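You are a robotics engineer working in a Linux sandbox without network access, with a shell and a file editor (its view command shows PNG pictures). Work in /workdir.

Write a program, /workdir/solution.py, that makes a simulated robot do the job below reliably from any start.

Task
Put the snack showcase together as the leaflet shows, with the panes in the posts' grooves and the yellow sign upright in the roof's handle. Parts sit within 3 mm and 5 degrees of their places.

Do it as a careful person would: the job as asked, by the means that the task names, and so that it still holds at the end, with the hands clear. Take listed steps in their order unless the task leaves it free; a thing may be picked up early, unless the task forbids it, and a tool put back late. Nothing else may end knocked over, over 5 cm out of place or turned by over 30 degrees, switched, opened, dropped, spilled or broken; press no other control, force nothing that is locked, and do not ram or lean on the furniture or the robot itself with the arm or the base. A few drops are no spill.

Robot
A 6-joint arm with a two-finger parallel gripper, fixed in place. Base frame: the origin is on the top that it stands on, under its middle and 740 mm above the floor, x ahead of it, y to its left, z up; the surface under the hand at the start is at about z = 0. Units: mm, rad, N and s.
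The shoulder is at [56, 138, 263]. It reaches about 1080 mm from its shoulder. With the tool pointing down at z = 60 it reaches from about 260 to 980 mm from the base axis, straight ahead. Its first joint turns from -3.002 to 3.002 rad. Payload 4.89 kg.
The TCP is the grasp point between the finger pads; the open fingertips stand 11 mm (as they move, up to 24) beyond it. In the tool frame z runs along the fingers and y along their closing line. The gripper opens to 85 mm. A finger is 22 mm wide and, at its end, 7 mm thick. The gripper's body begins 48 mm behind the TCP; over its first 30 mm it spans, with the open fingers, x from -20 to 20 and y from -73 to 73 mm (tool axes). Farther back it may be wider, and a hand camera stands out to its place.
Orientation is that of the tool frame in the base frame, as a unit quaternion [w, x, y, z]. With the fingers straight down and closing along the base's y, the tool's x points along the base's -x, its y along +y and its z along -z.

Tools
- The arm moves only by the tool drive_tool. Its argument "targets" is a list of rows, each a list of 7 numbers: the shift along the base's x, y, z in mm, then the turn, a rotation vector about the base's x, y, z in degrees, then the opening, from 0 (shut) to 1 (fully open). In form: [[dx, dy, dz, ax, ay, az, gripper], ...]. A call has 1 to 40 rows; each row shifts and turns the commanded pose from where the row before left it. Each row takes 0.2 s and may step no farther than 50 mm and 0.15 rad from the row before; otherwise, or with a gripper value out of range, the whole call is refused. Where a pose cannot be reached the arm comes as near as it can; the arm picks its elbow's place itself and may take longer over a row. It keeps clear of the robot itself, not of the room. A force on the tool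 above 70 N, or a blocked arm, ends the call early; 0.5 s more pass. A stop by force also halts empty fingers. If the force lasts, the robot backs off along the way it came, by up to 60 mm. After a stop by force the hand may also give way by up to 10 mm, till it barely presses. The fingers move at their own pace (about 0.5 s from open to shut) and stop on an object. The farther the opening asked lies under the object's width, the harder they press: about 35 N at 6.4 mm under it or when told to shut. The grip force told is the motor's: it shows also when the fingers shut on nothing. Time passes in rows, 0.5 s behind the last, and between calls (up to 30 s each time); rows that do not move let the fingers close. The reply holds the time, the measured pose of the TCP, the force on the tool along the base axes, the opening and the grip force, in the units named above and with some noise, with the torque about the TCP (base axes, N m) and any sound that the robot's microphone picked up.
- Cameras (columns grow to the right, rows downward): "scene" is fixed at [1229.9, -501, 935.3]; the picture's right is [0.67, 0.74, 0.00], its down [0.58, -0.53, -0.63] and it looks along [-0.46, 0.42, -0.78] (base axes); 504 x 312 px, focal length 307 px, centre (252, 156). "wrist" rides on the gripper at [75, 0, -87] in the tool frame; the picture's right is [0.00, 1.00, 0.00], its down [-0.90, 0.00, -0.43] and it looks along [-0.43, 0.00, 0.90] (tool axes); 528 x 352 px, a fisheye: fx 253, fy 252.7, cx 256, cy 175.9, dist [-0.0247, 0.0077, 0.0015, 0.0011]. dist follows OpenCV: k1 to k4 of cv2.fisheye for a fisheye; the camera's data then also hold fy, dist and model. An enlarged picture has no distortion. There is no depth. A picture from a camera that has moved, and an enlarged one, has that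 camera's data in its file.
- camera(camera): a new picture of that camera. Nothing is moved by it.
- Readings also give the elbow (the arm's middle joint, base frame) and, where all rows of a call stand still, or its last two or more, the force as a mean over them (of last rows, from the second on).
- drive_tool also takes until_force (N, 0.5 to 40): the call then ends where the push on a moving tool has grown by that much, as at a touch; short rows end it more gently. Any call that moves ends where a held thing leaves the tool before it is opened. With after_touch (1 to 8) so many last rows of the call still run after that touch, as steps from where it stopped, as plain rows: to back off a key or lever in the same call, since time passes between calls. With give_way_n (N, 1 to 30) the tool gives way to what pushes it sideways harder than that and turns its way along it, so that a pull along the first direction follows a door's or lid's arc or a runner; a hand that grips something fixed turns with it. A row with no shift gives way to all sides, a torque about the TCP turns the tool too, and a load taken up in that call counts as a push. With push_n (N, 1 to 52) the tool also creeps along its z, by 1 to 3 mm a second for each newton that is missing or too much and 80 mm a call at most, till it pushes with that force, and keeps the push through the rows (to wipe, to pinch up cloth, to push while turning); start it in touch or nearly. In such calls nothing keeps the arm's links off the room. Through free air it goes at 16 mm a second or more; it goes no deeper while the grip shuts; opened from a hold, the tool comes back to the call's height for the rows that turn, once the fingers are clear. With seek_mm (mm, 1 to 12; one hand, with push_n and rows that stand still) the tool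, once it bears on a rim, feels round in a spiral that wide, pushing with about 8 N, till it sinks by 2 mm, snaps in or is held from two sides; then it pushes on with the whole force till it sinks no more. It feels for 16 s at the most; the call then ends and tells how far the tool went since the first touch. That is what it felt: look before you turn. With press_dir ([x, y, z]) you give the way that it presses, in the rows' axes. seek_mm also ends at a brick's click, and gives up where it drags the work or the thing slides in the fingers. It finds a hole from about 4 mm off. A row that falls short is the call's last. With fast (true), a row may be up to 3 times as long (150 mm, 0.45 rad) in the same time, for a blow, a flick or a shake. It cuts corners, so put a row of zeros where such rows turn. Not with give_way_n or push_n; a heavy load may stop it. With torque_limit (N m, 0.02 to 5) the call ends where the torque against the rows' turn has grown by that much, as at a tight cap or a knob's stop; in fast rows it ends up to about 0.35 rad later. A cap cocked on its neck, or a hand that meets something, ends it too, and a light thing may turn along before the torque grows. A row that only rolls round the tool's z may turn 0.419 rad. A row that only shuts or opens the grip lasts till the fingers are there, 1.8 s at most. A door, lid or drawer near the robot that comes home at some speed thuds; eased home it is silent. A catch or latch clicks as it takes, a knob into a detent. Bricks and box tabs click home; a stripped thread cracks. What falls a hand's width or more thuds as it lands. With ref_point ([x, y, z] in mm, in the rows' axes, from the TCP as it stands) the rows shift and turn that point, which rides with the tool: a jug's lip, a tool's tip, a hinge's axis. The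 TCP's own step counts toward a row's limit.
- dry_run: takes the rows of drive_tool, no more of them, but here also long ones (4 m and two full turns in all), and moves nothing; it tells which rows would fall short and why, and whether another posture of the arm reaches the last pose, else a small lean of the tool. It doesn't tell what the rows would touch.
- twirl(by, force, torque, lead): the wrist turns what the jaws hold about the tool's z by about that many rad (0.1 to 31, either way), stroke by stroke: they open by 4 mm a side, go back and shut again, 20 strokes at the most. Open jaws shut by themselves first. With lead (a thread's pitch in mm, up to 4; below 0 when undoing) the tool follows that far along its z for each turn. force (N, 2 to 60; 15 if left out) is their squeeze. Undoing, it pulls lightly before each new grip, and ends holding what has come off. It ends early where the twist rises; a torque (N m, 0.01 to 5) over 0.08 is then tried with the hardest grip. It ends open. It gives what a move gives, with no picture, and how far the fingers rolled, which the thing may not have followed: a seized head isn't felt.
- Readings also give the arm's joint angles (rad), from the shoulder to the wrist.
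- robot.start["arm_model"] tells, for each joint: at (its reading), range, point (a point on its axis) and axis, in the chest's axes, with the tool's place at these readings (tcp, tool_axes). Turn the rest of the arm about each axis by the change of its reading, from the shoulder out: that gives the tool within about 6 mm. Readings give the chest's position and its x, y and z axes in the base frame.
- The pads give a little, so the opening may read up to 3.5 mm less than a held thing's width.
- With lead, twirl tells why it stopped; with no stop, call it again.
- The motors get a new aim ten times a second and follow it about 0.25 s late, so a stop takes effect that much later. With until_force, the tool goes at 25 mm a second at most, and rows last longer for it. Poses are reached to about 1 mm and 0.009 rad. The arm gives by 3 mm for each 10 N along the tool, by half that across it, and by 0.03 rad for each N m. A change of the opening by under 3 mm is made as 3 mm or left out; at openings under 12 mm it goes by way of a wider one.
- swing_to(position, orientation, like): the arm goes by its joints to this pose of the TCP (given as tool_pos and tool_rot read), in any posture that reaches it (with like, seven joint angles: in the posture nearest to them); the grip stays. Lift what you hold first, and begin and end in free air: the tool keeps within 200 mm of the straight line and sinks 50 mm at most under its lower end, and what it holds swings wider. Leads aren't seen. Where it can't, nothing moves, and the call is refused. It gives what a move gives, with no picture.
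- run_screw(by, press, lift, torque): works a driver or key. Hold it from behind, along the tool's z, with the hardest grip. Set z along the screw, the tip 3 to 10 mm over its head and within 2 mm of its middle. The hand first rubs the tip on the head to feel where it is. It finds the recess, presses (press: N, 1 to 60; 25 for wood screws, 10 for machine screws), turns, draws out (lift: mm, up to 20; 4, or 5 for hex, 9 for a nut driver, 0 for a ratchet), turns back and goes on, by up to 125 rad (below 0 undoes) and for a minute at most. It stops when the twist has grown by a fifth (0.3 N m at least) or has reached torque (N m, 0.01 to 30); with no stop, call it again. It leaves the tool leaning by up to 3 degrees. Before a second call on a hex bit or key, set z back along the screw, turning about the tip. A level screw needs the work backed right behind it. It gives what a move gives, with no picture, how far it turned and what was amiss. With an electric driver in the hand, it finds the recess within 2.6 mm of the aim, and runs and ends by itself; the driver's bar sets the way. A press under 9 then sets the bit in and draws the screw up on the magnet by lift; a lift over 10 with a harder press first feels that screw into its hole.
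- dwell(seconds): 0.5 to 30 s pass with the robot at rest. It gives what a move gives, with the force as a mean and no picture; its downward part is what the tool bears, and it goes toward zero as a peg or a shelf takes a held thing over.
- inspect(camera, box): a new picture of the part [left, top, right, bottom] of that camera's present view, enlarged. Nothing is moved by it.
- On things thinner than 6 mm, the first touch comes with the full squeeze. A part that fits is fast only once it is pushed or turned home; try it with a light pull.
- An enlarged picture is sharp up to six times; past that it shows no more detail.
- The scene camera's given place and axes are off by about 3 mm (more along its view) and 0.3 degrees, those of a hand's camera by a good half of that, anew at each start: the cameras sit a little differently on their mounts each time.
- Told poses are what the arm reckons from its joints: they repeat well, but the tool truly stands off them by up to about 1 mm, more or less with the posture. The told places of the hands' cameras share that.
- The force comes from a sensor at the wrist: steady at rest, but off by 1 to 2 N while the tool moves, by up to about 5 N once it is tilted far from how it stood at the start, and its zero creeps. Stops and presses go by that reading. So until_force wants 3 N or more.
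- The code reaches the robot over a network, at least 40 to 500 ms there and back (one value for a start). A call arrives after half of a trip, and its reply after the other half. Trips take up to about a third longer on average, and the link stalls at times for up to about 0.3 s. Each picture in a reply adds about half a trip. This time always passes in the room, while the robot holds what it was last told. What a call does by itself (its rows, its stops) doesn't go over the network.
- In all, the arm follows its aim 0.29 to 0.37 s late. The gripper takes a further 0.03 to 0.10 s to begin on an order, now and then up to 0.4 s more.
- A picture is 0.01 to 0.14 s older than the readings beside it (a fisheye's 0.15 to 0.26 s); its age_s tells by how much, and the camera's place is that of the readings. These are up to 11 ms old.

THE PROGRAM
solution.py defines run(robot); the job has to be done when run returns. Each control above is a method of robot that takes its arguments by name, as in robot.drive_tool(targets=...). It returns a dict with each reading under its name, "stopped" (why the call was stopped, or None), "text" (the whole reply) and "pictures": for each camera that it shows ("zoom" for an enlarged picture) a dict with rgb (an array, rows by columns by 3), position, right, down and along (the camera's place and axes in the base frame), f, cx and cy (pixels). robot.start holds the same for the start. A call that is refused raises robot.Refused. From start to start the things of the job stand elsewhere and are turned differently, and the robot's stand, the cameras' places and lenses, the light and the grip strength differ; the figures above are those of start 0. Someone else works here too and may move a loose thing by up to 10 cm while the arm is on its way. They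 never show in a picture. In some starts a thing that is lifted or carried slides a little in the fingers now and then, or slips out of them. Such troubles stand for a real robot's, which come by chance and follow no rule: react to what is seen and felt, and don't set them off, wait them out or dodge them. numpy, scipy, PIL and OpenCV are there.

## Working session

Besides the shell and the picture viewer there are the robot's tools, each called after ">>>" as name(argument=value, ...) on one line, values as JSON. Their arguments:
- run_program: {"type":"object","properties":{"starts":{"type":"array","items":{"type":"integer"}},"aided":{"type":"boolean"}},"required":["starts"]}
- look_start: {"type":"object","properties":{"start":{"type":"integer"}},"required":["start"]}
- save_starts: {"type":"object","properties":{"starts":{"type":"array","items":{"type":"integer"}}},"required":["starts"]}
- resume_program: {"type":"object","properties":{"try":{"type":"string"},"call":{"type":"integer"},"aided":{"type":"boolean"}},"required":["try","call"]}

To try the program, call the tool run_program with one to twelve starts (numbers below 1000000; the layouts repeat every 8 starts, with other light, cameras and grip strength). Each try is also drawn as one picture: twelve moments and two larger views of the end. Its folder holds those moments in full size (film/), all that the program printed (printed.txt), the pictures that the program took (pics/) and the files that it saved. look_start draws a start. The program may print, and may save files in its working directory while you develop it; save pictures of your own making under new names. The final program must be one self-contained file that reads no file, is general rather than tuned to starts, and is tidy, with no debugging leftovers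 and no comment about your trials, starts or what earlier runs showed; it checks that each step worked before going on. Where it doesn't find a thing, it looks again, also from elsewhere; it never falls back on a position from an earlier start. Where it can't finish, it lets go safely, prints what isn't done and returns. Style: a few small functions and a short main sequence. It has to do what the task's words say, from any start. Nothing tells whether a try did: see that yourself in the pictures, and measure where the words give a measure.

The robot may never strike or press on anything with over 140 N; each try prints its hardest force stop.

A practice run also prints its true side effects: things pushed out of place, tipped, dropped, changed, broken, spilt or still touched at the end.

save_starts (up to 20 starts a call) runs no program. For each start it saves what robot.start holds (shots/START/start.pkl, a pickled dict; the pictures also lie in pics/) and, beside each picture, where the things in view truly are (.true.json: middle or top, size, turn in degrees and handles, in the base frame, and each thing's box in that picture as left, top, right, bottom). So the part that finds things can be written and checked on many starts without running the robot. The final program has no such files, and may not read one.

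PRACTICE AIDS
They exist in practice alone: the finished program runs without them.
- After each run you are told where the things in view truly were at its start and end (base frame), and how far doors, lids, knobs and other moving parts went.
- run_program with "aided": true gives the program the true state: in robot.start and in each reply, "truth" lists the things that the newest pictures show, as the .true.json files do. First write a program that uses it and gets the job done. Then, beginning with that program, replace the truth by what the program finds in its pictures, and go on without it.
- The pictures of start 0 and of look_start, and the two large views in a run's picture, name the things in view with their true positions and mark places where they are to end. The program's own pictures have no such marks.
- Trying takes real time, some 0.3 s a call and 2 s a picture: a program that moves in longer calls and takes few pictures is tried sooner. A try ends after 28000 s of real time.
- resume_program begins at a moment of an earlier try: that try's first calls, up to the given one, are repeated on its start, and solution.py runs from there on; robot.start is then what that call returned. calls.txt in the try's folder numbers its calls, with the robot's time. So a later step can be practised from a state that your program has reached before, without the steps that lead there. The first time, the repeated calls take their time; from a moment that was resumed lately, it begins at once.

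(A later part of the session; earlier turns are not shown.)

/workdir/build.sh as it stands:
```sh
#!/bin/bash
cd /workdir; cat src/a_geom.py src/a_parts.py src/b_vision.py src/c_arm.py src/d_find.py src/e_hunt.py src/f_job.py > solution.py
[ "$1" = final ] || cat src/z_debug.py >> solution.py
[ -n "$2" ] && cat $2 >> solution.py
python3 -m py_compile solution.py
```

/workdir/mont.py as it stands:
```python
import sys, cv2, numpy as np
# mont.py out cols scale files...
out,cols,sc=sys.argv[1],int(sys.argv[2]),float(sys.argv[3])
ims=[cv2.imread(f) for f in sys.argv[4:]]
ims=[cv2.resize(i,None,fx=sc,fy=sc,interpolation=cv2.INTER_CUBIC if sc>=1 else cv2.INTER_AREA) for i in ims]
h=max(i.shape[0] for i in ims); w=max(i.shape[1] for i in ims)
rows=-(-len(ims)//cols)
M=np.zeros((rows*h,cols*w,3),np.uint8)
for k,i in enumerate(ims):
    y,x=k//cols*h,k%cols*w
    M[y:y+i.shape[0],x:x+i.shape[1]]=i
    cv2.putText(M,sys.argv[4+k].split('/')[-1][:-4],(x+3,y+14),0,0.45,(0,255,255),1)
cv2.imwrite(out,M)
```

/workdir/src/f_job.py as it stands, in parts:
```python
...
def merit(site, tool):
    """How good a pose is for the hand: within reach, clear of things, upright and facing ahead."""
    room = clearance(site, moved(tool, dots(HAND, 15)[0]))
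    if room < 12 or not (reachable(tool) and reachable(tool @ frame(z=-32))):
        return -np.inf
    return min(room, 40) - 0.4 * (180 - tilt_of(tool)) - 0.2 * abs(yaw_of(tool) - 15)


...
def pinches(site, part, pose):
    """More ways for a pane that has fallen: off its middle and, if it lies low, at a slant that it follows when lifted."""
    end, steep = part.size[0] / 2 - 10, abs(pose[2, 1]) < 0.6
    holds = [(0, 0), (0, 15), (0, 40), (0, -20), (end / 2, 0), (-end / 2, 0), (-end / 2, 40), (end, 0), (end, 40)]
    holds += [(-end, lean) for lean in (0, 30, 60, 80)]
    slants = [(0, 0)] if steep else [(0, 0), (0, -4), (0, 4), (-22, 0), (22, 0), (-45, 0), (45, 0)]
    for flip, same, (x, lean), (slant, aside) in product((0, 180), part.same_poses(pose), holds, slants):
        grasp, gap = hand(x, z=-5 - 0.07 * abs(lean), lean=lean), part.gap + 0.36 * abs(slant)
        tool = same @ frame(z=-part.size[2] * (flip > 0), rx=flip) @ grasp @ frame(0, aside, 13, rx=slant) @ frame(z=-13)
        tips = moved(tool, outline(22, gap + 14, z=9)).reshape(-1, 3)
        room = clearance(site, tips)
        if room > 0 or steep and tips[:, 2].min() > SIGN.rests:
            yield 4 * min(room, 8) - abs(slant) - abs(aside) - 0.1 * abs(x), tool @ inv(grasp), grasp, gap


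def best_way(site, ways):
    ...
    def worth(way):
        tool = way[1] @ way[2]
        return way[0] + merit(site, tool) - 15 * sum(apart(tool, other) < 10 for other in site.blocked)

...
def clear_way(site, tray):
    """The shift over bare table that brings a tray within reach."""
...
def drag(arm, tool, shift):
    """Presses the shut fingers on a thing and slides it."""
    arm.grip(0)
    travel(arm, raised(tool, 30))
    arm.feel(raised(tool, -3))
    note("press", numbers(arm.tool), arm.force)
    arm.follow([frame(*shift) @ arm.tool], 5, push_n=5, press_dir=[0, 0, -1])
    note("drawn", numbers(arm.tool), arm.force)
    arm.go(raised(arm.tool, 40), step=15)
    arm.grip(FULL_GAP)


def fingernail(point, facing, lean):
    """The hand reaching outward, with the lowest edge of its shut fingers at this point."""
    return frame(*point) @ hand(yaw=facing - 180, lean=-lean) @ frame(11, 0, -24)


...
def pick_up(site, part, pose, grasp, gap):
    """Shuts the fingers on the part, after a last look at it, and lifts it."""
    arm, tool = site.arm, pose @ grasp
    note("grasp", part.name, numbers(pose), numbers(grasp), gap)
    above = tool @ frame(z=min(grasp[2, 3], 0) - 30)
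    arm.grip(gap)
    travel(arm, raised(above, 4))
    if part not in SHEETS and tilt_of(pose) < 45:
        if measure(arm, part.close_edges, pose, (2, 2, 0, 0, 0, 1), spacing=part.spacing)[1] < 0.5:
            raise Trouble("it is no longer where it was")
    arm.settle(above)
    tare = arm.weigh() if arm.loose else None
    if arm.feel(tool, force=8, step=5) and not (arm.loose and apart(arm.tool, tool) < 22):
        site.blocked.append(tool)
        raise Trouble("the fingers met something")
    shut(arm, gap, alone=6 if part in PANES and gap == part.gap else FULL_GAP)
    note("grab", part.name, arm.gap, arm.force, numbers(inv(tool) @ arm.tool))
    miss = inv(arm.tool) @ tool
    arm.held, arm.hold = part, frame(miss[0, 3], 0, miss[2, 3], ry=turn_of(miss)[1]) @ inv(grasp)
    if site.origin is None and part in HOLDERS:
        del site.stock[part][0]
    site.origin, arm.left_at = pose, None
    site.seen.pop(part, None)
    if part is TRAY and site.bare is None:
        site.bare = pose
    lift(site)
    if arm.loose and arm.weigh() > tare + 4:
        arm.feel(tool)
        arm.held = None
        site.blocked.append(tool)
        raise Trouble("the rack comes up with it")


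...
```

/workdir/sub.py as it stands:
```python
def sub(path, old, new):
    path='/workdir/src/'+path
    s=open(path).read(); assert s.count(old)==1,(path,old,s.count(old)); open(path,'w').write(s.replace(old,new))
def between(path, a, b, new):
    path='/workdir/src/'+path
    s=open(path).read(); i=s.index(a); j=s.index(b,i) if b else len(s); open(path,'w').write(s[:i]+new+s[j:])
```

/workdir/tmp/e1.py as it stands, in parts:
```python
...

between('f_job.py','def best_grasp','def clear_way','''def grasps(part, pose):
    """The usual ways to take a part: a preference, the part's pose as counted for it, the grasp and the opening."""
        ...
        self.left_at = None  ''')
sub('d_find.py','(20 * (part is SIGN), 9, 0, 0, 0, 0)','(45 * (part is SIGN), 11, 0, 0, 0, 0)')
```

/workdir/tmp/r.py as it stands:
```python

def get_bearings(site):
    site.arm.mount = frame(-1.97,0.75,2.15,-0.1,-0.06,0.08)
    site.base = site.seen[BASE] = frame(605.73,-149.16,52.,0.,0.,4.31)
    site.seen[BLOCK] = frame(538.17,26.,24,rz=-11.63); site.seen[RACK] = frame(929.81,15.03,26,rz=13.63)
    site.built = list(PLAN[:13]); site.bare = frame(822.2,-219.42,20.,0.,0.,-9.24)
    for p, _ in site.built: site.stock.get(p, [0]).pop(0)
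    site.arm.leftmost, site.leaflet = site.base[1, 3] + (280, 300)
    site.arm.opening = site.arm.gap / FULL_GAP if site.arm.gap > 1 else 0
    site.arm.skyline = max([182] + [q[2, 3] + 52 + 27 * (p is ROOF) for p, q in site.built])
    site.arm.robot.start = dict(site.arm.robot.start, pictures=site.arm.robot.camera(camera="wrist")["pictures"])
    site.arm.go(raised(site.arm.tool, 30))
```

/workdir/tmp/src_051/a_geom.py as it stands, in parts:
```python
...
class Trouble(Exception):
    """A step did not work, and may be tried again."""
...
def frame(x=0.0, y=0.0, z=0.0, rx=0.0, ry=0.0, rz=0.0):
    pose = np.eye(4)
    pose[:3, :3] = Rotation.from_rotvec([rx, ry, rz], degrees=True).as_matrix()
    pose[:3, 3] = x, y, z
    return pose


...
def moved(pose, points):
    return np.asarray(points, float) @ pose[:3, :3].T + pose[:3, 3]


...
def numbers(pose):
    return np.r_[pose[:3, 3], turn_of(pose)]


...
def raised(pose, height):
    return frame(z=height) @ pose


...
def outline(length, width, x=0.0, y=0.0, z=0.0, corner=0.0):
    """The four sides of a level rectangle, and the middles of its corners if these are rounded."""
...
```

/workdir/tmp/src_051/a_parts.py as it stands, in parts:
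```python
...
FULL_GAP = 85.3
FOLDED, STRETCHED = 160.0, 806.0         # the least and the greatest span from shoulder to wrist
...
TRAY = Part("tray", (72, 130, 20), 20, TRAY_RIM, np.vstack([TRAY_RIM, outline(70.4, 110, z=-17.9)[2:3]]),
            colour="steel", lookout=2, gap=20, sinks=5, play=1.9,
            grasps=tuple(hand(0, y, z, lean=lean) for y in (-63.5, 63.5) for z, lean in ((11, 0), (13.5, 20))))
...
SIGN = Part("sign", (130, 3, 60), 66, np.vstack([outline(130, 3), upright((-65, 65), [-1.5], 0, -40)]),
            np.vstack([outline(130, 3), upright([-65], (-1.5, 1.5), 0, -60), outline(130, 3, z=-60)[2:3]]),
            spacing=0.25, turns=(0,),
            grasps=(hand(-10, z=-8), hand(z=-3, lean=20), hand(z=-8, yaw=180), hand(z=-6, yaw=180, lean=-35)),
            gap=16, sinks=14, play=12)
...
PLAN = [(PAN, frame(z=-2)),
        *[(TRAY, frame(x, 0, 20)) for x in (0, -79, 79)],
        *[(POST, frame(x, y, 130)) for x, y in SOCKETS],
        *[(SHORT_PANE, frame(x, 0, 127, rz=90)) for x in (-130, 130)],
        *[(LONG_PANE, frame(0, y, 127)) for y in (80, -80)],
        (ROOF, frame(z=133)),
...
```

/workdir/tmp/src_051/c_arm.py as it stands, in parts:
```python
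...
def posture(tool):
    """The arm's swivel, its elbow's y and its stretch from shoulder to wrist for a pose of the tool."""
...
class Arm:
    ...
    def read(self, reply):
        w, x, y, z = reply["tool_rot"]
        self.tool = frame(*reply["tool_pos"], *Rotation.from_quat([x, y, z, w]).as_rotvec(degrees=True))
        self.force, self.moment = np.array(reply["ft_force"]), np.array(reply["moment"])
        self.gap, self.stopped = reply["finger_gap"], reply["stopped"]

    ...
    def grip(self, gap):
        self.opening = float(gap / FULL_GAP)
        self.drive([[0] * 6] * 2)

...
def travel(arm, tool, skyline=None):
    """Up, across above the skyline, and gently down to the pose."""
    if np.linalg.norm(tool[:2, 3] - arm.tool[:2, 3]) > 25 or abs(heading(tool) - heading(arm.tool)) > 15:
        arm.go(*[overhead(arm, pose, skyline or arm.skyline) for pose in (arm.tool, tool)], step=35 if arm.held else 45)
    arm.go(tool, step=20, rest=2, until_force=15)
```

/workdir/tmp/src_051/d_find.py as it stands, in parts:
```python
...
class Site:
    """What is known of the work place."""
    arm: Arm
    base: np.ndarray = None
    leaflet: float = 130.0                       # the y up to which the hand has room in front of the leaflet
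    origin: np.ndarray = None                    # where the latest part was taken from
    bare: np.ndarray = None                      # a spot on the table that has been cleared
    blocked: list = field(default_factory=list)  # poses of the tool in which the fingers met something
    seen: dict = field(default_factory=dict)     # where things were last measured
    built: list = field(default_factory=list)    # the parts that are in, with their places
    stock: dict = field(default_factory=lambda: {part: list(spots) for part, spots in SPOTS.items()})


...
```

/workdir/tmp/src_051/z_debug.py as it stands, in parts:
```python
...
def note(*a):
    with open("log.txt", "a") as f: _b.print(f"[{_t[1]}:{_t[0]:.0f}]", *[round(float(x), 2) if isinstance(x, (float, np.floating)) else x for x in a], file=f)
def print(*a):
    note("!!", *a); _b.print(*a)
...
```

```bash
cd /workdir && python3 res.py 051_start10 3 && cat >> tmp/r.py <<'E'
def debug_plan(site): return PLAN[len(site.built):len(site.built)+1]
E
./build.sh dev tmp/r.py && echo ok
```

```text
ok
```

>>> resume_program(try="051_start10", call=157, aided=true)

```text
start 10: the program ran to its end; ended at 469 s after 112 calls; force stops 0; side effects: none; picture: runs/052_start10/film.png
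truly, at the start (base frame, mm): showcase base middle [600.0, -129.0, 29.0], turned 9.0 degrees; water pan middle [262.0, -13.0, 14.0], turned 1.0 degrees; snack tray middle [827.0, -242.0, 10.0], turned 0.0 degrees; snack tray middle [932.0, -235.0, 10.0], turned 1.0 degrees; snack tray middle [1067.0, -223.0, 10.0], turned -11.0 degrees; corner post middle [541.0, 53.0, 84.0], turned -4.0 degrees; corner post middle [601.0, 49.0, 84.0], turned -4.0 degrees; corner post middle [661.0, 46.0, 84.0], turned -4.0 degrees; corner post middle [721.0, 42.0, 84.0], turned -4.0 degrees; short pane middle [958.0, -54.0, 70.0], turned -9.0 degrees; short pane middle [963.0, -22.0, 70.0], turned -9.0 degrees; long pane middle [968.0, 11.0, 70.0], turned -9.0 degrees; long pane middle [973.0, 44.0, 70.0], turned -9.0 degrees; showcase roof middle [271.0, -183.0, 20.0], turned 2.0 degrees; snack sign middle [953.0, -89.0, 36.0], turned -9.0 degrees; post block middle [631.0, 47.0, 12.0], turned -4.0 degrees
truly, at the end (base frame, mm): showcase base middle [594.0, -126.0, 29.0], turned 9.0 degrees; water pan middle [593.0, -126.0, 36.0], turned 10.0 degrees; snack tray middle [595.0, -126.0, 62.0], turned 9.0 degrees; snack tray middle [517.0, -139.0, 62.0], turned 10.0 degrees; snack tray middle [1147.0, -226.0, 10.0], turned -9.0 degrees; corner post middle [541.0, 53.0, 84.0], turned -4.0 degrees; corner post middle [601.0, 49.0, 84.0], turned -4.0 degrees; corner post middle [661.0, 46.0, 84.0], turned -4.0 degrees; corner post middle [721.0, 42.0, 84.0], turned -4.0 degrees; short pane middle [958.0, -54.0, 70.0], turned -9.0 degrees; short pane middle [963.0, -22.0, 70.0], turned -9.0 degrees; long pane middle [968.0, 11.0, 70.0], turned -9.0 degrees; long pane middle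 [973.0, 44.0, 70.0], turned -9.0 degrees; showcase roof middle [271.0, -183.0, 20.0], turned 2.0 degrees; snack sign middle [953.0, -89.0, 36.0], turned -9.0 degrees; post block middle [631.0, 47.0, 12.0], turned -4.0 degrees
tray: it lies beyond the arm's reach
tray: it lies beyond the arm's reach
tray: it lies beyond the arm's reach
tray: it lies beyond the arm's reach
tray: it lies beyond the arm's reach
tray: it lies beyond the arm's reach
tray: it lies beyond the arm's reach
the tray does not go in; not done: tray, post, post, post, post, short pane, short pane, long pane, long pane, roof, sign
```

```bash
cd /workdir && sed -n 1,22p runs/051_start10/log.txt | cut -c1-170; python3 res.py 051_start10 3 && cat >> tmp/r.py <<'E'
def debug_plan(site): return PLAN[len(site.built):len(site.built)+1]
_pn = pull_nearer; _once = []
def pull_nearer(site, tray):
    if _once: return _pn(site, tray)
    _once.append(1)
    arm, shift = site.arm, clear_way(site, tray)
    outward = np.degrees(np.arctan2(tray[1, 3], tray[0, 3]))
    pull = shift / np.linalg.norm(shift)
    site.seen.pop(TRAY, None)
    corners = moved(tray, outline(60, 108, z=-6)).reshape(-1, 3)
    hook = min((fingernail(corner, outward + 6, 55) for corner in corners), key=lambda tool: posture(tool)[2])
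    note("corner", numbers(hook), posture(hook))
    return drag(arm, hook, 45 * pull)
E
./build.sh dev tmp/r.py && echo ok
```

```text
[7:9]   fit1 n=24 [ 600.12 -128.37   49.17] 9.36 d [-0.12 -1.38 -2.83 -0.17  0.11 -0.64] sup 0.97
[8:9]   fit2 n=24 [ 600.27 -128.3    49.16] 9.35 d [ 0.04 -1.33 -2.84 -0.22  0.16 -0.65] sup 0.97
[11:16]   fit3 n=24 [ 599.9  -128.44   48.79] 9.36 d [-0.4  -0.07 -3.21  0.   -0.    0.01] sup 0.95
[14:21]   fit4 n=24 [ 600.01 -128.44   48.96] 9.36 d [-0.28 -0.1  -3.04 -0.    0.    0.02] sup 0.96
[17:26]   fit5 n=24 [ 600.32 -128.49   49.11] 9.33 d [ 0.01 -0.19 -2.89 -0.   -0.   -0.01] sup 0.94
[20:30]   fit6 n=6 [589.72 -58.87 217.49] -80.68 d [ 0.28 -0.02  3.28 -0.02  0.19 -0.03] sup 0.91
[20:30] mount [ 0.07  1.59 -2.85  0.04 -0.03 -0.02]
[20:30] base [ 600.05 -128.56   52.      0.      0.      9.34]
[26:40]   fit7 n=4 [630.94  47.35  24.44] -3.41 d [ 0.82  3.38  0.44  0.06  0.02 -1.41] sup 0.79
[32:50]   fit8 n=14 [963.05 -23.25  25.66] -8.23 d [ 3.17 -0.92 -0.34  0.12  0.13 -2.23] sup 0.74
[38:62]   fit9 n=8 [262.17 -11.96  26.54] 1.3 d [ 1.21  1.   -1.46 -0.01 -0.03 -0.7 ] sup 0.96
[38:62] grasp water pan [262.17 -11.96  28.     0.     0.     1.3 ] [   5.    0.    4.   -0. -160.   -0.] 30
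[41:72]   fit10 n=8 [262.79 -12.31  28.41] 1.25 d [ 0.61 -0.36  0.41 -0.18  0.01 -0.05] sup 0.98
[46:80] grab water pan 2.8 [-0.8  1.2 -0.6] [-0.04 -0.66 -0.23 -0.32  0.14 -0.15]
[47:81] carry 34.0
[50:86] base [ 0.1  -0.08  0.04  0.   -0.    0.03] 0.93
[51:86]   fit11 n=8 [ 606.57 -127.39  116.06] 9.35 d [-0.58  0.08  0.1  -0.16  0.24  0.03] sup 0.88
[51:86] hold water pan [-0.58  0.08  0.1  -0.16  0.24  0.03] 0.88
[54:93] lower water pan True [-0.66 -0.22 -0.08 -0.19  0.1  -0.06] [-0.4  0.8 -1.9] [-0.12  0.01  0.04]
[66:107]   fit12 n=8 [ 599.51 -129.17   52.03] 9.48 d [-0.63 -0.51  2.03 -0.02 -0.18  0.13] sup 0.99
[66:107] see water pan [-0.63 -0.51  2.03 -0.02 -0.18  0.13] 0.99
[72:117]   fit13 n=8 [ 826.92 -241.05   19.82] 0.19 d [-1.19 -3.01 -0.18 -0.01  0.21 -1.81] sup 0.97
ok
```

>>> resume_program(try="051_start10", call=135, aided=true)

```text
start 10: the program ran to its end; ended at 495 s after 144 calls; force stops 0; side effects: none; picture: runs/053_start10/film.png
truly, at the start (base frame, mm): showcase base middle [600.0, -129.0, 29.0], turned 9.0 degrees; water pan middle [262.0, -13.0, 14.0], turned 1.0 degrees; snack tray middle [827.0, -242.0, 10.0], turned 0.0 degrees; snack tray middle [932.0, -235.0, 10.0], turned 1.0 degrees; snack tray middle [1067.0, -223.0, 10.0], turned -11.0 degrees; corner post middle [541.0, 53.0, 84.0], turned -4.0 degrees; corner post middle [601.0, 49.0, 84.0], turned -4.0 degrees; corner post middle [661.0, 46.0, 84.0], turned -4.0 degrees; corner post middle [721.0, 42.0, 84.0], turned -4.0 degrees; short pane middle [958.0, -54.0, 70.0], turned -9.0 degrees; short pane middle [963.0, -22.0, 70.0], turned -9.0 degrees; long pane middle [968.0, 11.0, 70.0], turned -9.0 degrees; long pane middle [973.0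, 44.0, 70.0], turned -9.0 degrees; showcase roof middle [271.0, -183.0, 20.0], turned 2.0 degrees; snack sign middle [953.0, -89.0, 36.0], turned -9.0 degrees; post block middle [631.0, 47.0, 12.0], turned -4.0 degrees
truly, at the end (base frame, mm): showcase base middle [596.0, -126.0, 29.0], turned 10.0 degrees; water pan middle [595.0, -126.0, 36.0], turned 10.0 degrees; snack tray middle [596.0, -126.0, 62.0], turned 10.0 degrees; snack tray middle [519.0, -140.0, 62.0], turned 10.0 degrees; snack tray middle [1147.0, -226.0, 10.0], turned -9.0 degrees; corner post middle [541.0, 53.0, 84.0], turned -4.0 degrees; corner post middle [601.0, 49.0, 84.0], turned -4.0 degrees; corner post middle [661.0, 46.0, 84.0], turned -4.0 degrees; corner post middle [721.0, 42.0, 84.0], turned -4.0 degrees; short pane middle [958.0, -54.0, 70.0], turned -9.0 degrees; short pane middle [963.0, -22.0, 70.0], turned -9.0 degrees; long pane middle [968.0, 11.0, 70.0], turned -9.0 degrees; long pane middle [973.0, 44.0, 70.0], turned -9.0 degrees; showcase roof middle [271.0, -183.0, 20.0], turned 2.0 degrees; snack sign middle [948.0, -88.0, 36.0], turned -8.0 degrees; post block middle [631.0, 47.0, 12.0], turned -4.0 degrees
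tray: it lies beyond the arm's reach
tray: it lies beyond the arm's reach
tray: it lies beyond the arm's reach
tray: it lies beyond the arm's reach
tray: it lies beyond the arm's reach
tray: it lies beyond the arm's reach
tray: it lies beyond the arm's reach
the tray does not go in; not done: tray, post, post, post, post, short pane, short pane, long pane, long pane, roof, sign
```

```bash
cd /workdir && grep -v "^\[.*\]    at" runs/053_start10/log.txt | cut -c1-220 | head -30; ls runs/053_start10 | head -30; ls runs/051_start10 | grep -v fit
```

```text
[8:225]   fit1 n=8 [1067.42 -222.05   19.74] -11.37 d [ 2.22  1.35 -0.26  0.02  0.41 -1.37] sup 0.93
[11:229] corner [1035.37 -161.86   36.78  157.15   -7.89   81.81] (np.float64(-20.09497576646641), np.float64(129.599164964755), np.float64(740.3942624276388))
[15:248]    short [1038.4 -163.3   46.7] [1035.37 -161.86   33.78]
[15:248] press [1038.4  -163.3    46.7   156.39   -8.15   82.53] [-0.1 -1.1 -0.1]
[16:249]    reply: t: 248.6 | tool_pos: [1038.6, -163.4, 48.4] | tool_rot: [0.026, 0.882, -0.046, 0.469] | ft_force: [0.2, -1.0, -0.6] | moment: [0.11, -0.04, 0.13] | finger_gap: 0.0 | gripper_force: 26.8 | joint angles:
[16:249] drawn [1038.6  -163.4    48.4   156.13   -8.14   83.02] [ 0.2 -1.  -0.6]
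[24:267]   fit2 n=8 [1067.36 -222.06   19.68] -11.37 d [ 2.16  1.34 -0.32  0.01  0.42 -1.37] sup 0.93
[40:315]   fit3 n=8 [1144.93 -223.3    19.7 ] -7.51 d [ 1.95 -0.1  -0.3  -0.05  0.34 -1.51] sup 0.93
[47:338] press [1100.6  -163.5    34.6   157.43   -7.1    81.64] [-0.1 -0.7  0.4]
[48:340]    reply: t: 340.0 | tool_pos: [1070.1, -162.4, 22.6] | tool_rot: [0.023, 0.886, -0.041, 0.462] | ft_force: [1.0, -0.6, 0.3] | moment: [0.07, 0.06, 0.08] | finger_gap: 0.0 | gripper_force: 22.6 | joint angles: [
[48:340] drawn [1070.1  -162.4    22.6   157.14   -7.27   81.94] [ 1.  -0.6  0.3]
[56:360]   fit4 n=8 [1147.71 -224.56   19.34] -9.11 d [ 4.38  2.24 -0.66 -0.06  0.35  0.89] sup 0.97
[59:364] !! tray: it lies beyond the arm's reach
[69:381]   fit5 n=8 [1147.58 -224.28   19.65] -9.06 d [ 1.39  1.88 -0.35 -0.05  0.33 -3.06] sup 0.97
[72:384] !! tray: it lies beyond the arm's reach
[82:401]   fit6 n=8 [1147.31 -224.12   19.38] -9.07 d [ 3.91  2.6  -0.62 -0.07  0.36  0.93] sup 0.96
[85:405] !! tray: it lies beyond the arm's reach
[95:422]   fit7 n=8 [1147.41 -224.4    19.61] -9.07 d [ 4.06  2.34 -0.39 -0.07  0.32  0.93] sup 0.96
[98:425] !! tray: it lies beyond the arm's reach
[108:442]   fit8 n=8 [1147.5  -224.41   19.49] -9.08 d [ 1.32  1.74 -0.51 -0.04  0.32 -3.08] sup 0.97
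[111:445] !! tray: it lies beyond the arm's reach
[121:462]   fit9 n=8 [1147.26 -224.52   19.41] -9.1 d [ 1.1   1.6  -0.59 -0.04  0.37 -3.1 ] sup 0.97
[124:466] !! tray: it lies beyond the arm's reach
[134:482]   fit10 n=8 [1147.57 -224.5    19.42] -9.1 d [ 1.41  1.66 -0.58 -0.02  0.36 -3.1 ] sup 0.97
[137:486] !! tray: it lies beyond the arm's reach
[142:491] !! the tray does not go in; not done: tray, post, post, post, post, short pane, short pane, long pane, long pane, roof, sign
calls.txt
film
film.png
fit001.jpg
fit002.jpg
fit003.jpg
fit004.jpg
fit005.jpg
fit006.jpg
fit007.jpg
fit008.jpg
fit009.jpg
fit010.jpg
log.txt
pics
printed.txt
solution.py
calls.txt
film
film.png
log.txt
pics
printed.txt
solution.py
```

View /workdir/runs/053_start10/film.png

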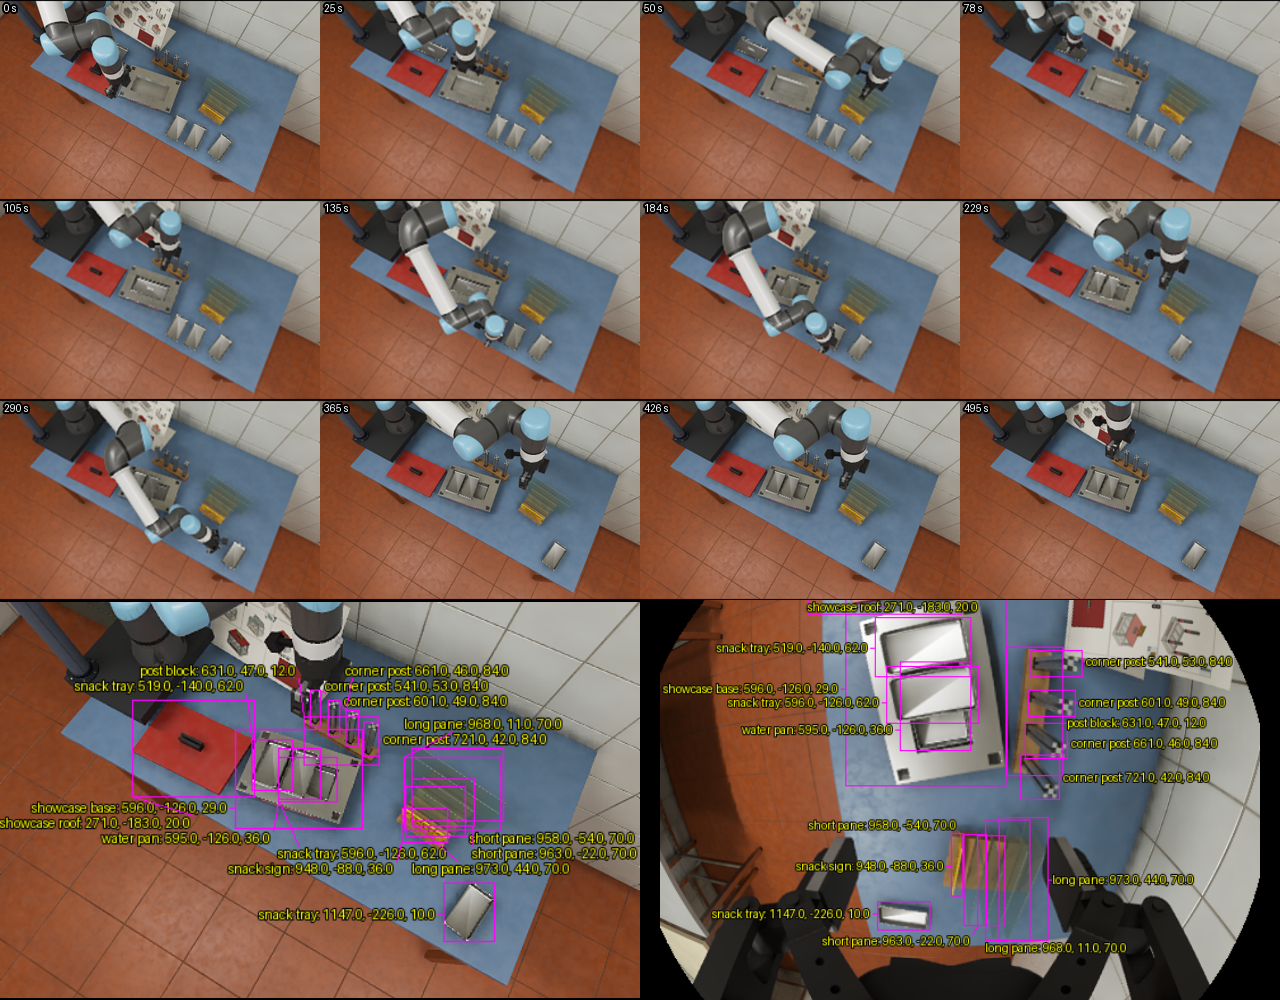

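```bash
cd /workdir && grep -n "reply" runs/053_start10/log.txt | cut -c1-700; for d in runs/02[5-9]_* runs/03[12]_* runs/051_*; do r=$(grep -E "rebase|short \[" $d/log.txt | cut -c1-70 | tr '\n' ' '); f=$(grep -E "follow" $d/log.txt | head -1 | cut -c1-70); echo "$d $r | $f"; done | cut -c1-260
```

```text
5:[16:249]    reply: t: 248.6 | tool_pos: [1038.6, -163.4, 48.4] | tool_rot: [0.026, 0.882, -0.046, 0.469] | ft_force: [0.2, -1.0, -0.6] | moment: [0.11, -0.04, 0.13] | finger_gap: 0.0 | gripper_force: 26.8 | joint angles: [-0.351, 1.374, 0.0, 0.869, 3.206, 1.37, 3.0] | elbow: [454.0, -135.8, 346.1] | joints allow a turn about the tool's z of: [0.0, -5.934] | the forearm leant on something, up to 46 N | chest position: [-0.0, -0.2, 263.0] | chest axes: [[1.0, 0.0, 0.0002], [0.0, 1.0, 0.0], [-0.0002, 0.0, 1.0]] | hardest press of base, trunk or arm so far: 57 N | stops so far: 1 | stopped in row 3: the arm was blocked (forearm on something outs
10:[48:340]    reply: t: 340.0 | tool_pos: [1070.1, -162.4, 22.6] | tool_rot: [0.023, 0.886, -0.041, 0.462] | ft_force: [1.0, -0.6, 0.3] | moment: [0.07, 0.06, 0.08] | finger_gap: 0.0 | gripper_force: 22.6 | joint angles: [-0.339, 1.511, 0.0, 0.621, 3.081, 1.372, 2.997] | elbow: [463.1, -134.0, 289.0] | joints allow a turn about the tool's z of: [0.0, -5.934] | the forearm leant on something, up to 32 N | chest position: [0.1, -0.2, 263.0] | chest axes: [[1.0, 0.0001, 0.0001], [-0.0001, 1.0, 0.0], [-0.0001, 0.0, 1.0]] | hardest press of base, trunk or arm so far: 57 N | stops so far: 2 | stopped in row 10: the arm was blocked; the commanded pos
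runs/025_start52  | 
runs/025_start53  | 
runs/025_start54  | 
runs/025_start55  | 
runs/025_start56  | 
runs/025_start57  | 
runs/025_start58  | 
runs/025_start59  | 
runs/026_start59  | [4:705] follow [0.02 0.22 0.   0.   0.   0.02] 1.0
runs/027_start60  | [345:663] follow [ 0.14 -0.08  0.    0.    0.   -0.  ] 1.0
runs/027_start61  | [40:78] follow [0.32 0.09 0.   0.   0.   0.  ] 1.0
runs/027_start62  | [45:79] follow [ 0.1  -0.13  0.    0.    0.   -0.02] 1.0
runs/027_start63  | [364:625] follow [-0.32  0.31  0.    0.    0.    0.  ] 0.99
runs/027_start64 [489:810]    short [ 593.  -205.1  234.3] [ 587.21 -205.42  211.31]  | [95:143] follow [-0.14 -0.03  0.    0.    0.   -0.02] 0.98
runs/027_start65  | [97:154] follow [0.39 0.05 0.   0.   0.   0.03] 1.0
runs/027_start66  | [356:706] follow [-18.61   0.01   0.     0.     0.     0.05] 0.76
runs/027_start67  | [339:692] follow [ 0.27 -0.12  0.    0.    0.   -0.02] 1.0
runs/028_start64  | [32:768] follow [-0.2   0.06  0.    0.    0.   -0.01] 1.0
runs/029_start68  | [419:781] follow [-0.23 -0.14  0.    0.    0.    0.  ] 1.0
runs/029_start69  | [372:635] follow [ 0.41 -0.03  0.    0.    0.   -0.03] 1.0
runs/029_start70  | [422:739] follow [-0.06  0.05  0.    0.    0.   -0.02] 1.0
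runs/029_start71  | [416:700] follow [0.23 0.06 0.   0.   0.   0.02] 1.0
runs/029_start72  | 
runs/029_start73  | [412:732] follow [ 0.08  0.22  0.    0.    0.   -0.01] 1.0
runs/029_start74  | [408:879] follow [ 0.2  -0.25  0.    0.    0.   -0.03] 1.0
runs/029_start75  | [437:843] follow [ 0.15 -0.01  0.    0.    0.   -0.05] 1.0
runs/031_start76  | [420:819] follow [-0.02  0.18  0.    0.    0.   -0.02] 1.0
runs/031_start77  | [383:683] follow [ 0.04 -0.07  0.    0.    0.   -0.03] 1.0
runs/031_start78  | [428:764] follow [ 0.1  -0.25  0.    0.    0.   -0.05] 1.0
runs/031_start79  | [177:334] follow [-0.23 -0.36  0.    0.    0.    0.  ] 1.0
runs/031_start80  | [441:746] follow [-0.02  0.08  0.    0.    0.   -0.02] 1.0
runs/031_start81  | [426:699] follow [ 0.05 -0.16  0.    0.    0.   -0.02] 1.0
runs/031_start82  | [416:798] follow [ 0.25  0.04  0.    0.    0.   -0.05] 1.0
runs/031_start83  | [313:484] follow [-0.14  0.07  0.    0.    0.   -0.01] 1.0
runs/032_start84  | [449:774] follow [-0.11 -0.11  0.    0.    0.    0.03] 1.0
runs/032_start85  | [413:774] follow [-0.25  0.05  0.    0.    0.   -0.03] 1.0
runs/032_start86  | [348:661] follow [ 0.06 -0.08  0.    0.    0.   -0.  ] 1.0
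runs/032_start87  | [419:767] follow [-0.17 -0.1   0.    0.    0.    0.02] 1.0
runs/032_start88  | [458:784] follow [-0.08  0.01  0.    0.    0.   -0.01] 1.0
runs/032_start89  | [443:792] follow [ 0.2  -0.2   0.    0.    0.   -0.02] 1.0
runs/032_start90  | [129:197] follow [ 0.26 -0.26  0.    0.    0.   -0.01] 0.96
runs/032_start91  | [405:793] follow [-0.08  0.14  0.    0.    0.    0.01] 1.0
runs/032_start92  | [408:746] follow [0.15 0.25 0.   0.   0.   0.03] 1.0
runs/032_start93  | [412:695] follow [-0.11 -0.32  0.    0.    0.   -0.06] 1.0
runs/032_start94  | [421:746] follow [ 0.3   0.03  0.    0.    0.   -0.  ] 1.0
runs/032_start95  | [429:788] follow [ 0.07 -0.22  0.    0.    0.    0.02] 1.0
runs/051_start10  | 
runs/051_start11 [346:714]    short [ 917.  -169.7  122.1] [ 916.63 -170.09  115.96] [843:1815]    short [ 917.2 -170.9  121.1] [ 916.52 -170.16  115.14]  | [303:606] follow [ 0.01 -0.08  0.    0.    0.    0.  ] 1.0
runs/051_start12 [466:890]    short [ 881.4 -188.1  121.5] [ 881.81 -187.77  115.47]  | [336:610] follow [-0.14 -0.05  0.    0.    0.   -0.02] 1.0
runs/051_start14  | [181:385] follow [-0.22 -0.23  0.    0.    0.   -0.  ] 0.99
runs/051_start8 [358:677]    short [ 931.1 -202.4  122. ] [ 930.57 -202.49  116.02] [449:874]    short [ 930.3 -202.8  105.7] [ 930.98 -202.49  112.  ] [556:1116]    short [ 930.8 -202.3  105.8] [ 930.98 -202.49  112.  ]  | [315:572] follow [-0.05  0.13  0.   
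runs/051_start9 [369:624]    short [ 912.2 -231.9  121.8] [ 911.53 -232.42  115.66] [371:630]    short [ 910.9 -232.1  105.8] [ 911.78 -232.42  112.  ] [458:801]    short [ 912.5 -232.2  105.7] [ 911.78 -232.42  112.  ]  | [326:532] follow [ 0.17  0.26  0.    
```

```bash
cd /workdir && cp tmp/src_051/f_job.py src/f_job.py && python3 - <<'E'
from sub import *
sub('f_job.py','''    arm.grip(0)
    travel(arm, raised(hook, 30))
''','''    site.seen.pop(TRAY, None)
    if posture(hook)[2] > STRETCHED + 8:
        raise Trouble("it lies beyond the arm's reach")
    arm.grip(0)
    travel(arm, raised(hook, 30))
''')
sub('f_job.py','''    arm.grip(FULL_GAP)
    site.seen.pop(TRAY, None)
''','''    arm.grip(FULL_GAP)
''')
E
grep -E "!!|grasp|fallen|double|square|regrip|press|drawn" runs/051_start14/log.txt | sed -n '/short pane/,$p' | cut -c1-190 | head -40; echo; grep -E "!!|grasp|fallen|double|square|regrip|press|drawn" runs/051_start12/log.txt | sed -n '/short pane/,$p' | cut -c1-190 | head -60
```

```text
[383:813] grasp short pane [861.17 -35.81 132.93  -1.9    0.42 -24.69] [  0.   0. -15.   0. 165.   0.] 16
[392:833] !! short pane: it slipped out of the fingers
[432:914] grasp short pane [856.95 -45.   132.87   2.59  -0.57 -24.68] [  0.   0.  -5.   0. 180.   0.] 16.0
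[449:960] square [ 0.11 -0.45  0.32  0.   -0.12  0.  ] [-1.2  0.5  9.1] [-0.01  0.17  0.  ] [ 918.14 -288.25  127.      0.      0.      0.  ]
[452:969] regrip [ 0.41  0.18 -5.4  -0.13  0.18  0.1 ] [-0.2  0.2  0.7] 4.1
[474:1028] grasp short pane [871.76 -12.55 132.96   1.41  -0.31 -24.73] [  0.   0. -15.   0. 165.   0.] 16
[485:1052] !! short pane: it slipped out of the fingers
[522:1110] fallen [849.33 -56.66  59.36  58.21 -13.7  -21.82] -0.93
[522:1110] grasp short pane [ 826.01 -106.1    91.69   58.21  -13.7   -21.82] [   0.     0.    -6.4   -0.  -160.    -0. ] 16.0
[525:1139] !! short pane: the arm did not get there (stopped in row 8: the force on the tool changed by as much as was asked; the commanded pose now lies on the row's line, as far along as t
[562:1200] fallen [849.83 -57.64  57.45  59.24 -14.15 -21.43] -0.93
[562:1200] grasp short pane [ 826.23 -107.62   88.71   59.24  -14.15  -21.43] [   0.     0.    -6.4   -0.  -160.    -0. ] 16.0
[565:1228] !! short pane: the arm did not get there (stopped in row 8: the force on the tool changed by as much as was asked; the commanded pose now lies on the row's line, as far along as t
[602:1287] fallen [849.55 -56.48  58.6   58.53 -13.21 -22.19] -0.93
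[602:1287] grasp short pane [ 826.46 -106.13   90.75   58.53  -13.21  -22.19] [   0.     0.    -6.4   -0.  -160.    -0. ] 16.0
[605:1322] !! short pane: the arm did not get there (stopped in row 8: the force on the tool changed by as much as was asked; the commanded pose now lies on the row's line, as far along as t
[642:1381] fallen [848.74 -55.4   60.36  58.2  -12.75 -22.49] -0.93
[642:1381] grasp short pane [ 825.93 -104.92   92.92   58.2   -12.75  -22.49] [   0.     0.    -6.4   -0.  -160.    -0. ] 16.0
[645:1413] !! short pane: the arm did not get there (stopped in row 9: the force on the tool changed by as much as was asked; the commanded pose now lies on the row's line, as far along as t
[682:1471] fallen [851.63 -58.64  55.55  59.22 -13.98 -20.94] -0.93
[682:1471] grasp short pane [ 828.41 -108.77   86.85   59.22  -13.98  -20.94] [   0.     0.    -6.4   -0.  -160.    -0. ] 16.0
[685:1499] !! short pane: the arm did not get there (stopped in row 8: the force on the tool changed by as much as was asked; the commanded pose now lies on the row's line, as far along as t
[722:1556] fallen [851.04 -58.19  56.99  60.26 -13.89 -22.  ] -0.93
[722:1556] grasp short pane [ 827.31 -108.65   87.37   60.26  -13.89  -22.  ] [   0.     0.    -6.4   -0.  -160.    -0. ] 16.0
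[725:1589] !! short pane: the arm did not get there (stopped in row 8: the force on the tool changed by as much as was asked; the commanded pose now lies on the row's line, as far along as t
[730:1596] !! the short pane does not go in; not done: short pane, long pane, long pane, roof, sign

[317:580] grasp short pane [917.86 -42.77 132.92  -1.96   0.32 -18.52] [  0.   0. -15.   0. 165.   0.] 16
[327:600] !! short pane: it slipped out of the fingers
[367:670] grasp short pane [919.   -39.39 132.75  -3.56   0.58 -18.52] [  0.   0.  -5.   0. 180.   0.] 16.0
[379:704] square [-0.31  0.57  0.06  0.23  0.02 -0.  ] [-1.8  1.2  9.3] [-0.16 -0.12  0.05] [ 882.17 -187.77  127.      0.      0.      0.  ]
[382:712] regrip [-1.02  0.43 -5.6  -0.23  0.18 -0.03] [-0.7  0.4  0.3] 4.0
[405:769] grasp short pane [929.01  -9.55 132.84  -2.89   0.47 -18.56] [  0.   0. -15.   0. 165.   0.] 16
[414:788] !! short pane: it slipped out of the fingers
[451:836] fallen [930.4  -10.63  85.11  -1.98  -2.87 -17.55] -0.62
[454:856] grasp short pane [934.21 -10.23 132.79  -3.26   0.53 -18.53] [  0.   0.  -5.   0. 180.   0.] 16.0
[466:890] square [ 0.41 -0.33 -0.03 -0.23  0.03  0.23] [-3.4  1.   9.7] [ 0.   -0.03  0.03] [ 882.17 -187.77  127.      0.      0.      0.  ]
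[469:899] regrip [-1.09  0.36 -5.1  -0.36 -0.06  0.07] [-1.7  0.9  0.7] 4.0
[493:956] grasp long pane [937.96  16.29 133.    -0.26   0.04 -18.55] [  0.   0. -15.   0. 165.   0.] 16
[505:979] !! long pane: it slipped out of the fingers
[542:1022] fallen [1015.28  -25.52   60.47  -54.38   17.93  -13.5 ] -0.91
[542:1022] grasp long pane [1038.29   47.04   78.76  -11.79   21.69    1.5 ] [-115.     0.    -7.1    0.   150.     0. ] 32.2
[554:1067] !! long pane: the rack comes up with it
[593:1118] fallen [1053.76  -13.07   52.47  -61.27    7.54    5.86] -0.88
[593:1118] !! long pane: the hand cannot get at it
[626:1180] fallen [1055.29  -12.04   50.63  -63.57    7.02    6.49] -0.88
[626:1180] !! long pane: the hand cannot get at it
[659:1242] fallen [1055.19  -10.9    52.05  -61.82    7.91    5.67] -0.87
[659:1242] grasp long pane [1050.32   66.41   63.39  -20.77   20.32   21.58] [-115.     0.    -7.1    0.   150.     0. ] 32.2
[669:1287] !! long pane: the rack comes up with it
[708:1341] fallen [1080.82   14.27   41.88  -71.43   -4.97   23.94] -0.93
[708:1341] !! long pane: the hand cannot get at it
[741:1405] fallen [1081.92   13.13   40.34  -72.45   -5.57   22.97] -0.93
[741:1405] !! long pane: the hand cannot get at it
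[746:1434] !! the long pane does not go in; not done: long pane, long pane, roof, sign
```

```bash
cd /workdir && grep -E "^\[52[2-8]" runs/051_start14/log.txt | cut -c1-260; python3 - <<'E'
exec(open('dev.py').read())
import os
fs=sorted(glob.glob('runs/051_start14/pics/*_scene.png')); print(fs[:6], len(fs))
E
```

```text
[522:1110] views None
[522:1110] fallen [849.33 -56.66  59.36  58.21 -13.7  -21.82] -0.93
[522:1110] grasp short pane [ 826.01 -106.1    91.69   58.21  -13.7   -21.82] [   0.     0.    -6.4   -0.  -160.    -0. ] 16.0
[525:1139] !! short pane: the arm did not get there (stopped in row 8: the force on the tool changed by as much as was asked; the commanded pose now lies on the row's line, as far along as the tool got)
[525:1139]    at [ 827.9 -133.9  123.9] gap 16.0 F [-0.5  2.3 -0.2] stopped in row 8: the force on the tool changed by as much as was asked; the commanded pos
['runs/051_start14/pics/000_scene.png', 'runs/051_start14/pics/211_scene.png', 'runs/051_start14/pics/445_scene.png', 'runs/051_start14/pics/542_scene.png', 'runs/051_start14/pics/583_scene.png', 'runs/051_start14/pics/624_scene.png'] 10
```

```bash
cd /workdir && python3 mont.py tmp/m.png 2 1.5 runs/051_start14/pics/445_scene.png runs/051_start14/pics/444_wrist.png runs/051_start14/pics/542_scene.png runs/051_start14/pics/541_wrist.png; ls runs/051_start14/pics | sed -n '/44[0-9]_/p' | head -20
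```

```text
444_wrist.json
444_wrist.png
445_scene.json
445_scene.png
```

View /workdir/tmp/m.png

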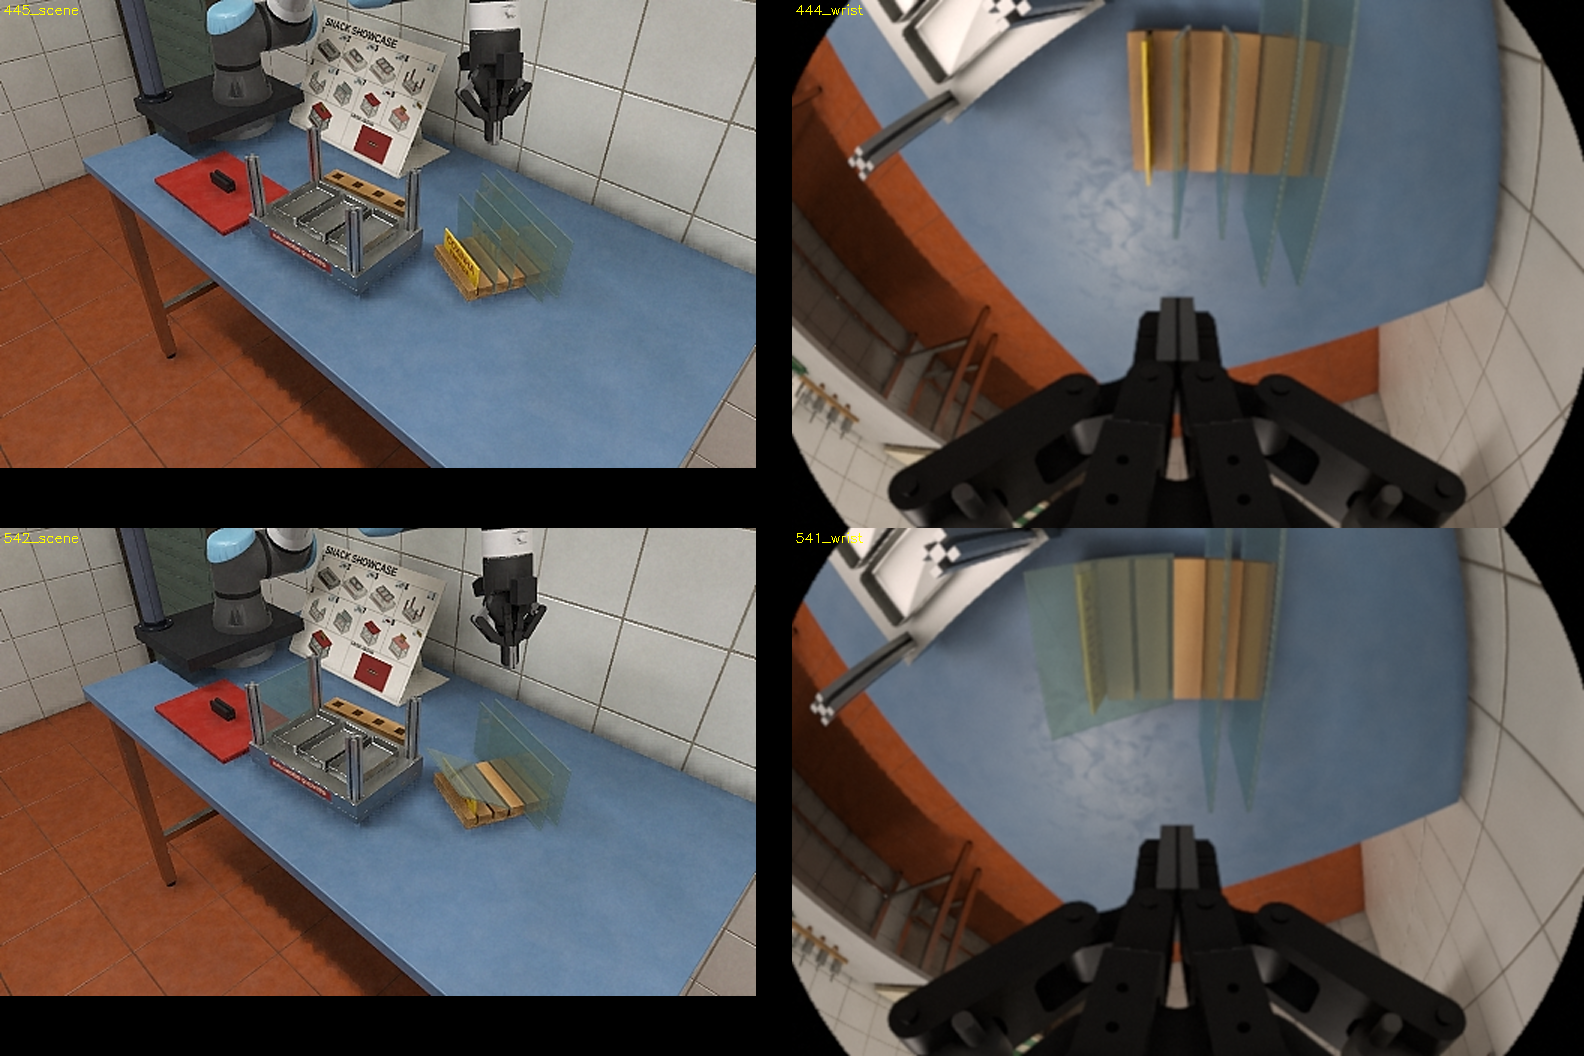

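```bash
cd /workdir && python3 - <<'E'
from sub import *
sub('f_job.py','''        if room > 0 or steep and tips[:, 2].min() > SIGN.rests:
''','''        if (room > 0 or steep and tips[:, 2].min() > SIGN.rests) and merit(site, tool @ frame(z=-35)) > -np.inf:
''')
sub('f_job.py','''    above = tool @ frame(z=min(grasp[2, 3], 0) - 30)
''','''    above = tool @ frame(z=min(grasp[2, 3], 0) - 30)
    site.failed.append(tool)    # till it has worked
''')
sub('f_job.py','''        site.blocked.append(tool)
        raise Trouble("the fingers met something")''','''        raise Trouble("the fingers met something")''')
sub('f_job.py','''        arm.held = None
        site.blocked.append(tool)
        raise Trouble("the rack comes up with it")
''','''        arm.held = None
        raise Trouble("the rack comes up with it")
    site.failed.pop()
''')
import re
for f in ('f_job.py','d_find.py'):
    s=open('src/'+f).read().replace('site.blocked','site.failed')
    s=s.replace('blocked: list = field(default_factory=list)  # poses of the tool in which the fingers met something','failed: list = field(default_factory=list)   # poses of the tool in which a grasp came to nothing')
    open('src/'+f,'w').write(s)
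E
grep -n "failed\|blocked" src/*.py; cat tmp/pdrop.py
```

```text
src/d_find.py:15:    failed: list = field(default_factory=list)   # poses of the tool in which a grasp came to nothing
src/f_job.py:55:        return way[0] + merit(site, tool) - 15 * sum(apart(tool, other) < 10 for other in site.failed)
src/f_job.py:124:    arm.loose = part in PANES and (site.origin is not None or len(site.failed) > 0)
src/f_job.py:157:    site.failed.append(tool)    # till it has worked
src/f_job.py:182:    site.failed.pop()
src/f_job.py:384:    site.origin, arm.left_at, site.failed = None, None, []

# ---- practice only: let go of each pane once on its way up
import os as _os
_rng = np.random.default_rng(int.from_bytes(_os.urandom(4), "little"))
_done = set()
_carry = carry
def carry(site, tool):
    arm = site.arm
    if arm.held in PANES and not arm.loose and len(site.built) not in _done:
        _done.add(len(site.built))
        k = int(_rng.integers(1, 4)); j = _rng.normal(0, 0.7, 2)
        rows = [[float(j[0]), float(j[1]), 30 if i < 5 else 0, 0, 0, 0, 0 if i < k else 0.15] for i in range(6)]
        arm.read(arm.robot.drive_tool(targets=rows))
        note("DROP", len(site.built), arm.held.name, k)
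        arm.grip(0)
    _carry(site, tool)
```

```bash
cd /workdir && python3 - <<'E'
from sub import *
sub('f_job.py','''        arm.held = None
        raise Trouble("the rack comes up with it")
    site.failed.pop()
''','''        arm.held = None
        site.failed.append(tool)
        raise Trouble("the rack comes up with it")
''')
sub('f_job.py','''    site.failed.append(tool)    # till it has worked
''','''    site.failed.append(tool)    # till the fingers have hold of it
''')
sub('f_job.py','''    note("grab", part.name''','''    site.failed.pop()
    note("grab", part.name''')
E
grep -E "^\[(48[0-9]|49[0-9])" runs/051_start14/log.txt | cut -c1-200; python3 - <<'E'
import re
L=open('/workdir/runs/051_start14/calls.txt').read().split('\n'); print(L[482:496])
E
```

```text
[482:1046] grab short pane 4.1 [-0.1  0.   0.7] [ 0.1  -0.39 -0.28  0.03  0.01  0.12]
[484:1050] DROP 9 short pane 2
[485:1052]    reply: t: 1051.9 | tool_pos: [870.9, -10.5, 297.8] | tool_rot: [0.131, 0.215, 0.968, -0.016] | ft_force: [0.1, 0.5, -0.2] | mean force: [0.32, 0.57, 0.03] | moment: [-0.07, 0.0, -0.04] |
[485:1052] !! short pane: it slipped out of the fingers
[485:1052]    at [870.9 -10.5 297.8] gap 0.0 F [ 0.1  0.5 -0.2] None
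[493:1063]   fit82 n=24 [ 604.4  -165.14   52.41] 3.95 d [ 0.1  -0.08  0.41 -0.    0.16 -0.02] sup 1.00
[494:1063]   fit83 n=24 [ 604.43 -165.14   52.56] 3.94 d [ 0.14 -0.08  0.56 -0.    0.14 -0.02] sup 1.00
[494:1063] follow [ 0.1  -0.08  0.    0.    0.   -0.02] 1.0
[497:1071]   fit84 n=2 [ 733.02 -156.16  178.99] 94.13 d [ 0.    0.96 -0.01 -0.03 -0.07  0.17] sup 0.17
['483 1048.1 s drive_tool', '484 1050.3 s drive_tool', '485 1051.9 s drive_tool', '486 1052.4 s camera', '487 1053.0 s camera', '488 1055.2 s drive_tool', '489 1057.3 s drive_tool', '490 1059.1 s drive_tool', '491 1061.8 s drive_tool', '492 1063.4 s drive_tool', '493 1063.8 s inspect', '494 1064.7 s inspect', '495 1069.1 s drive_tool', '496 1070.7 s drive_tool']
```

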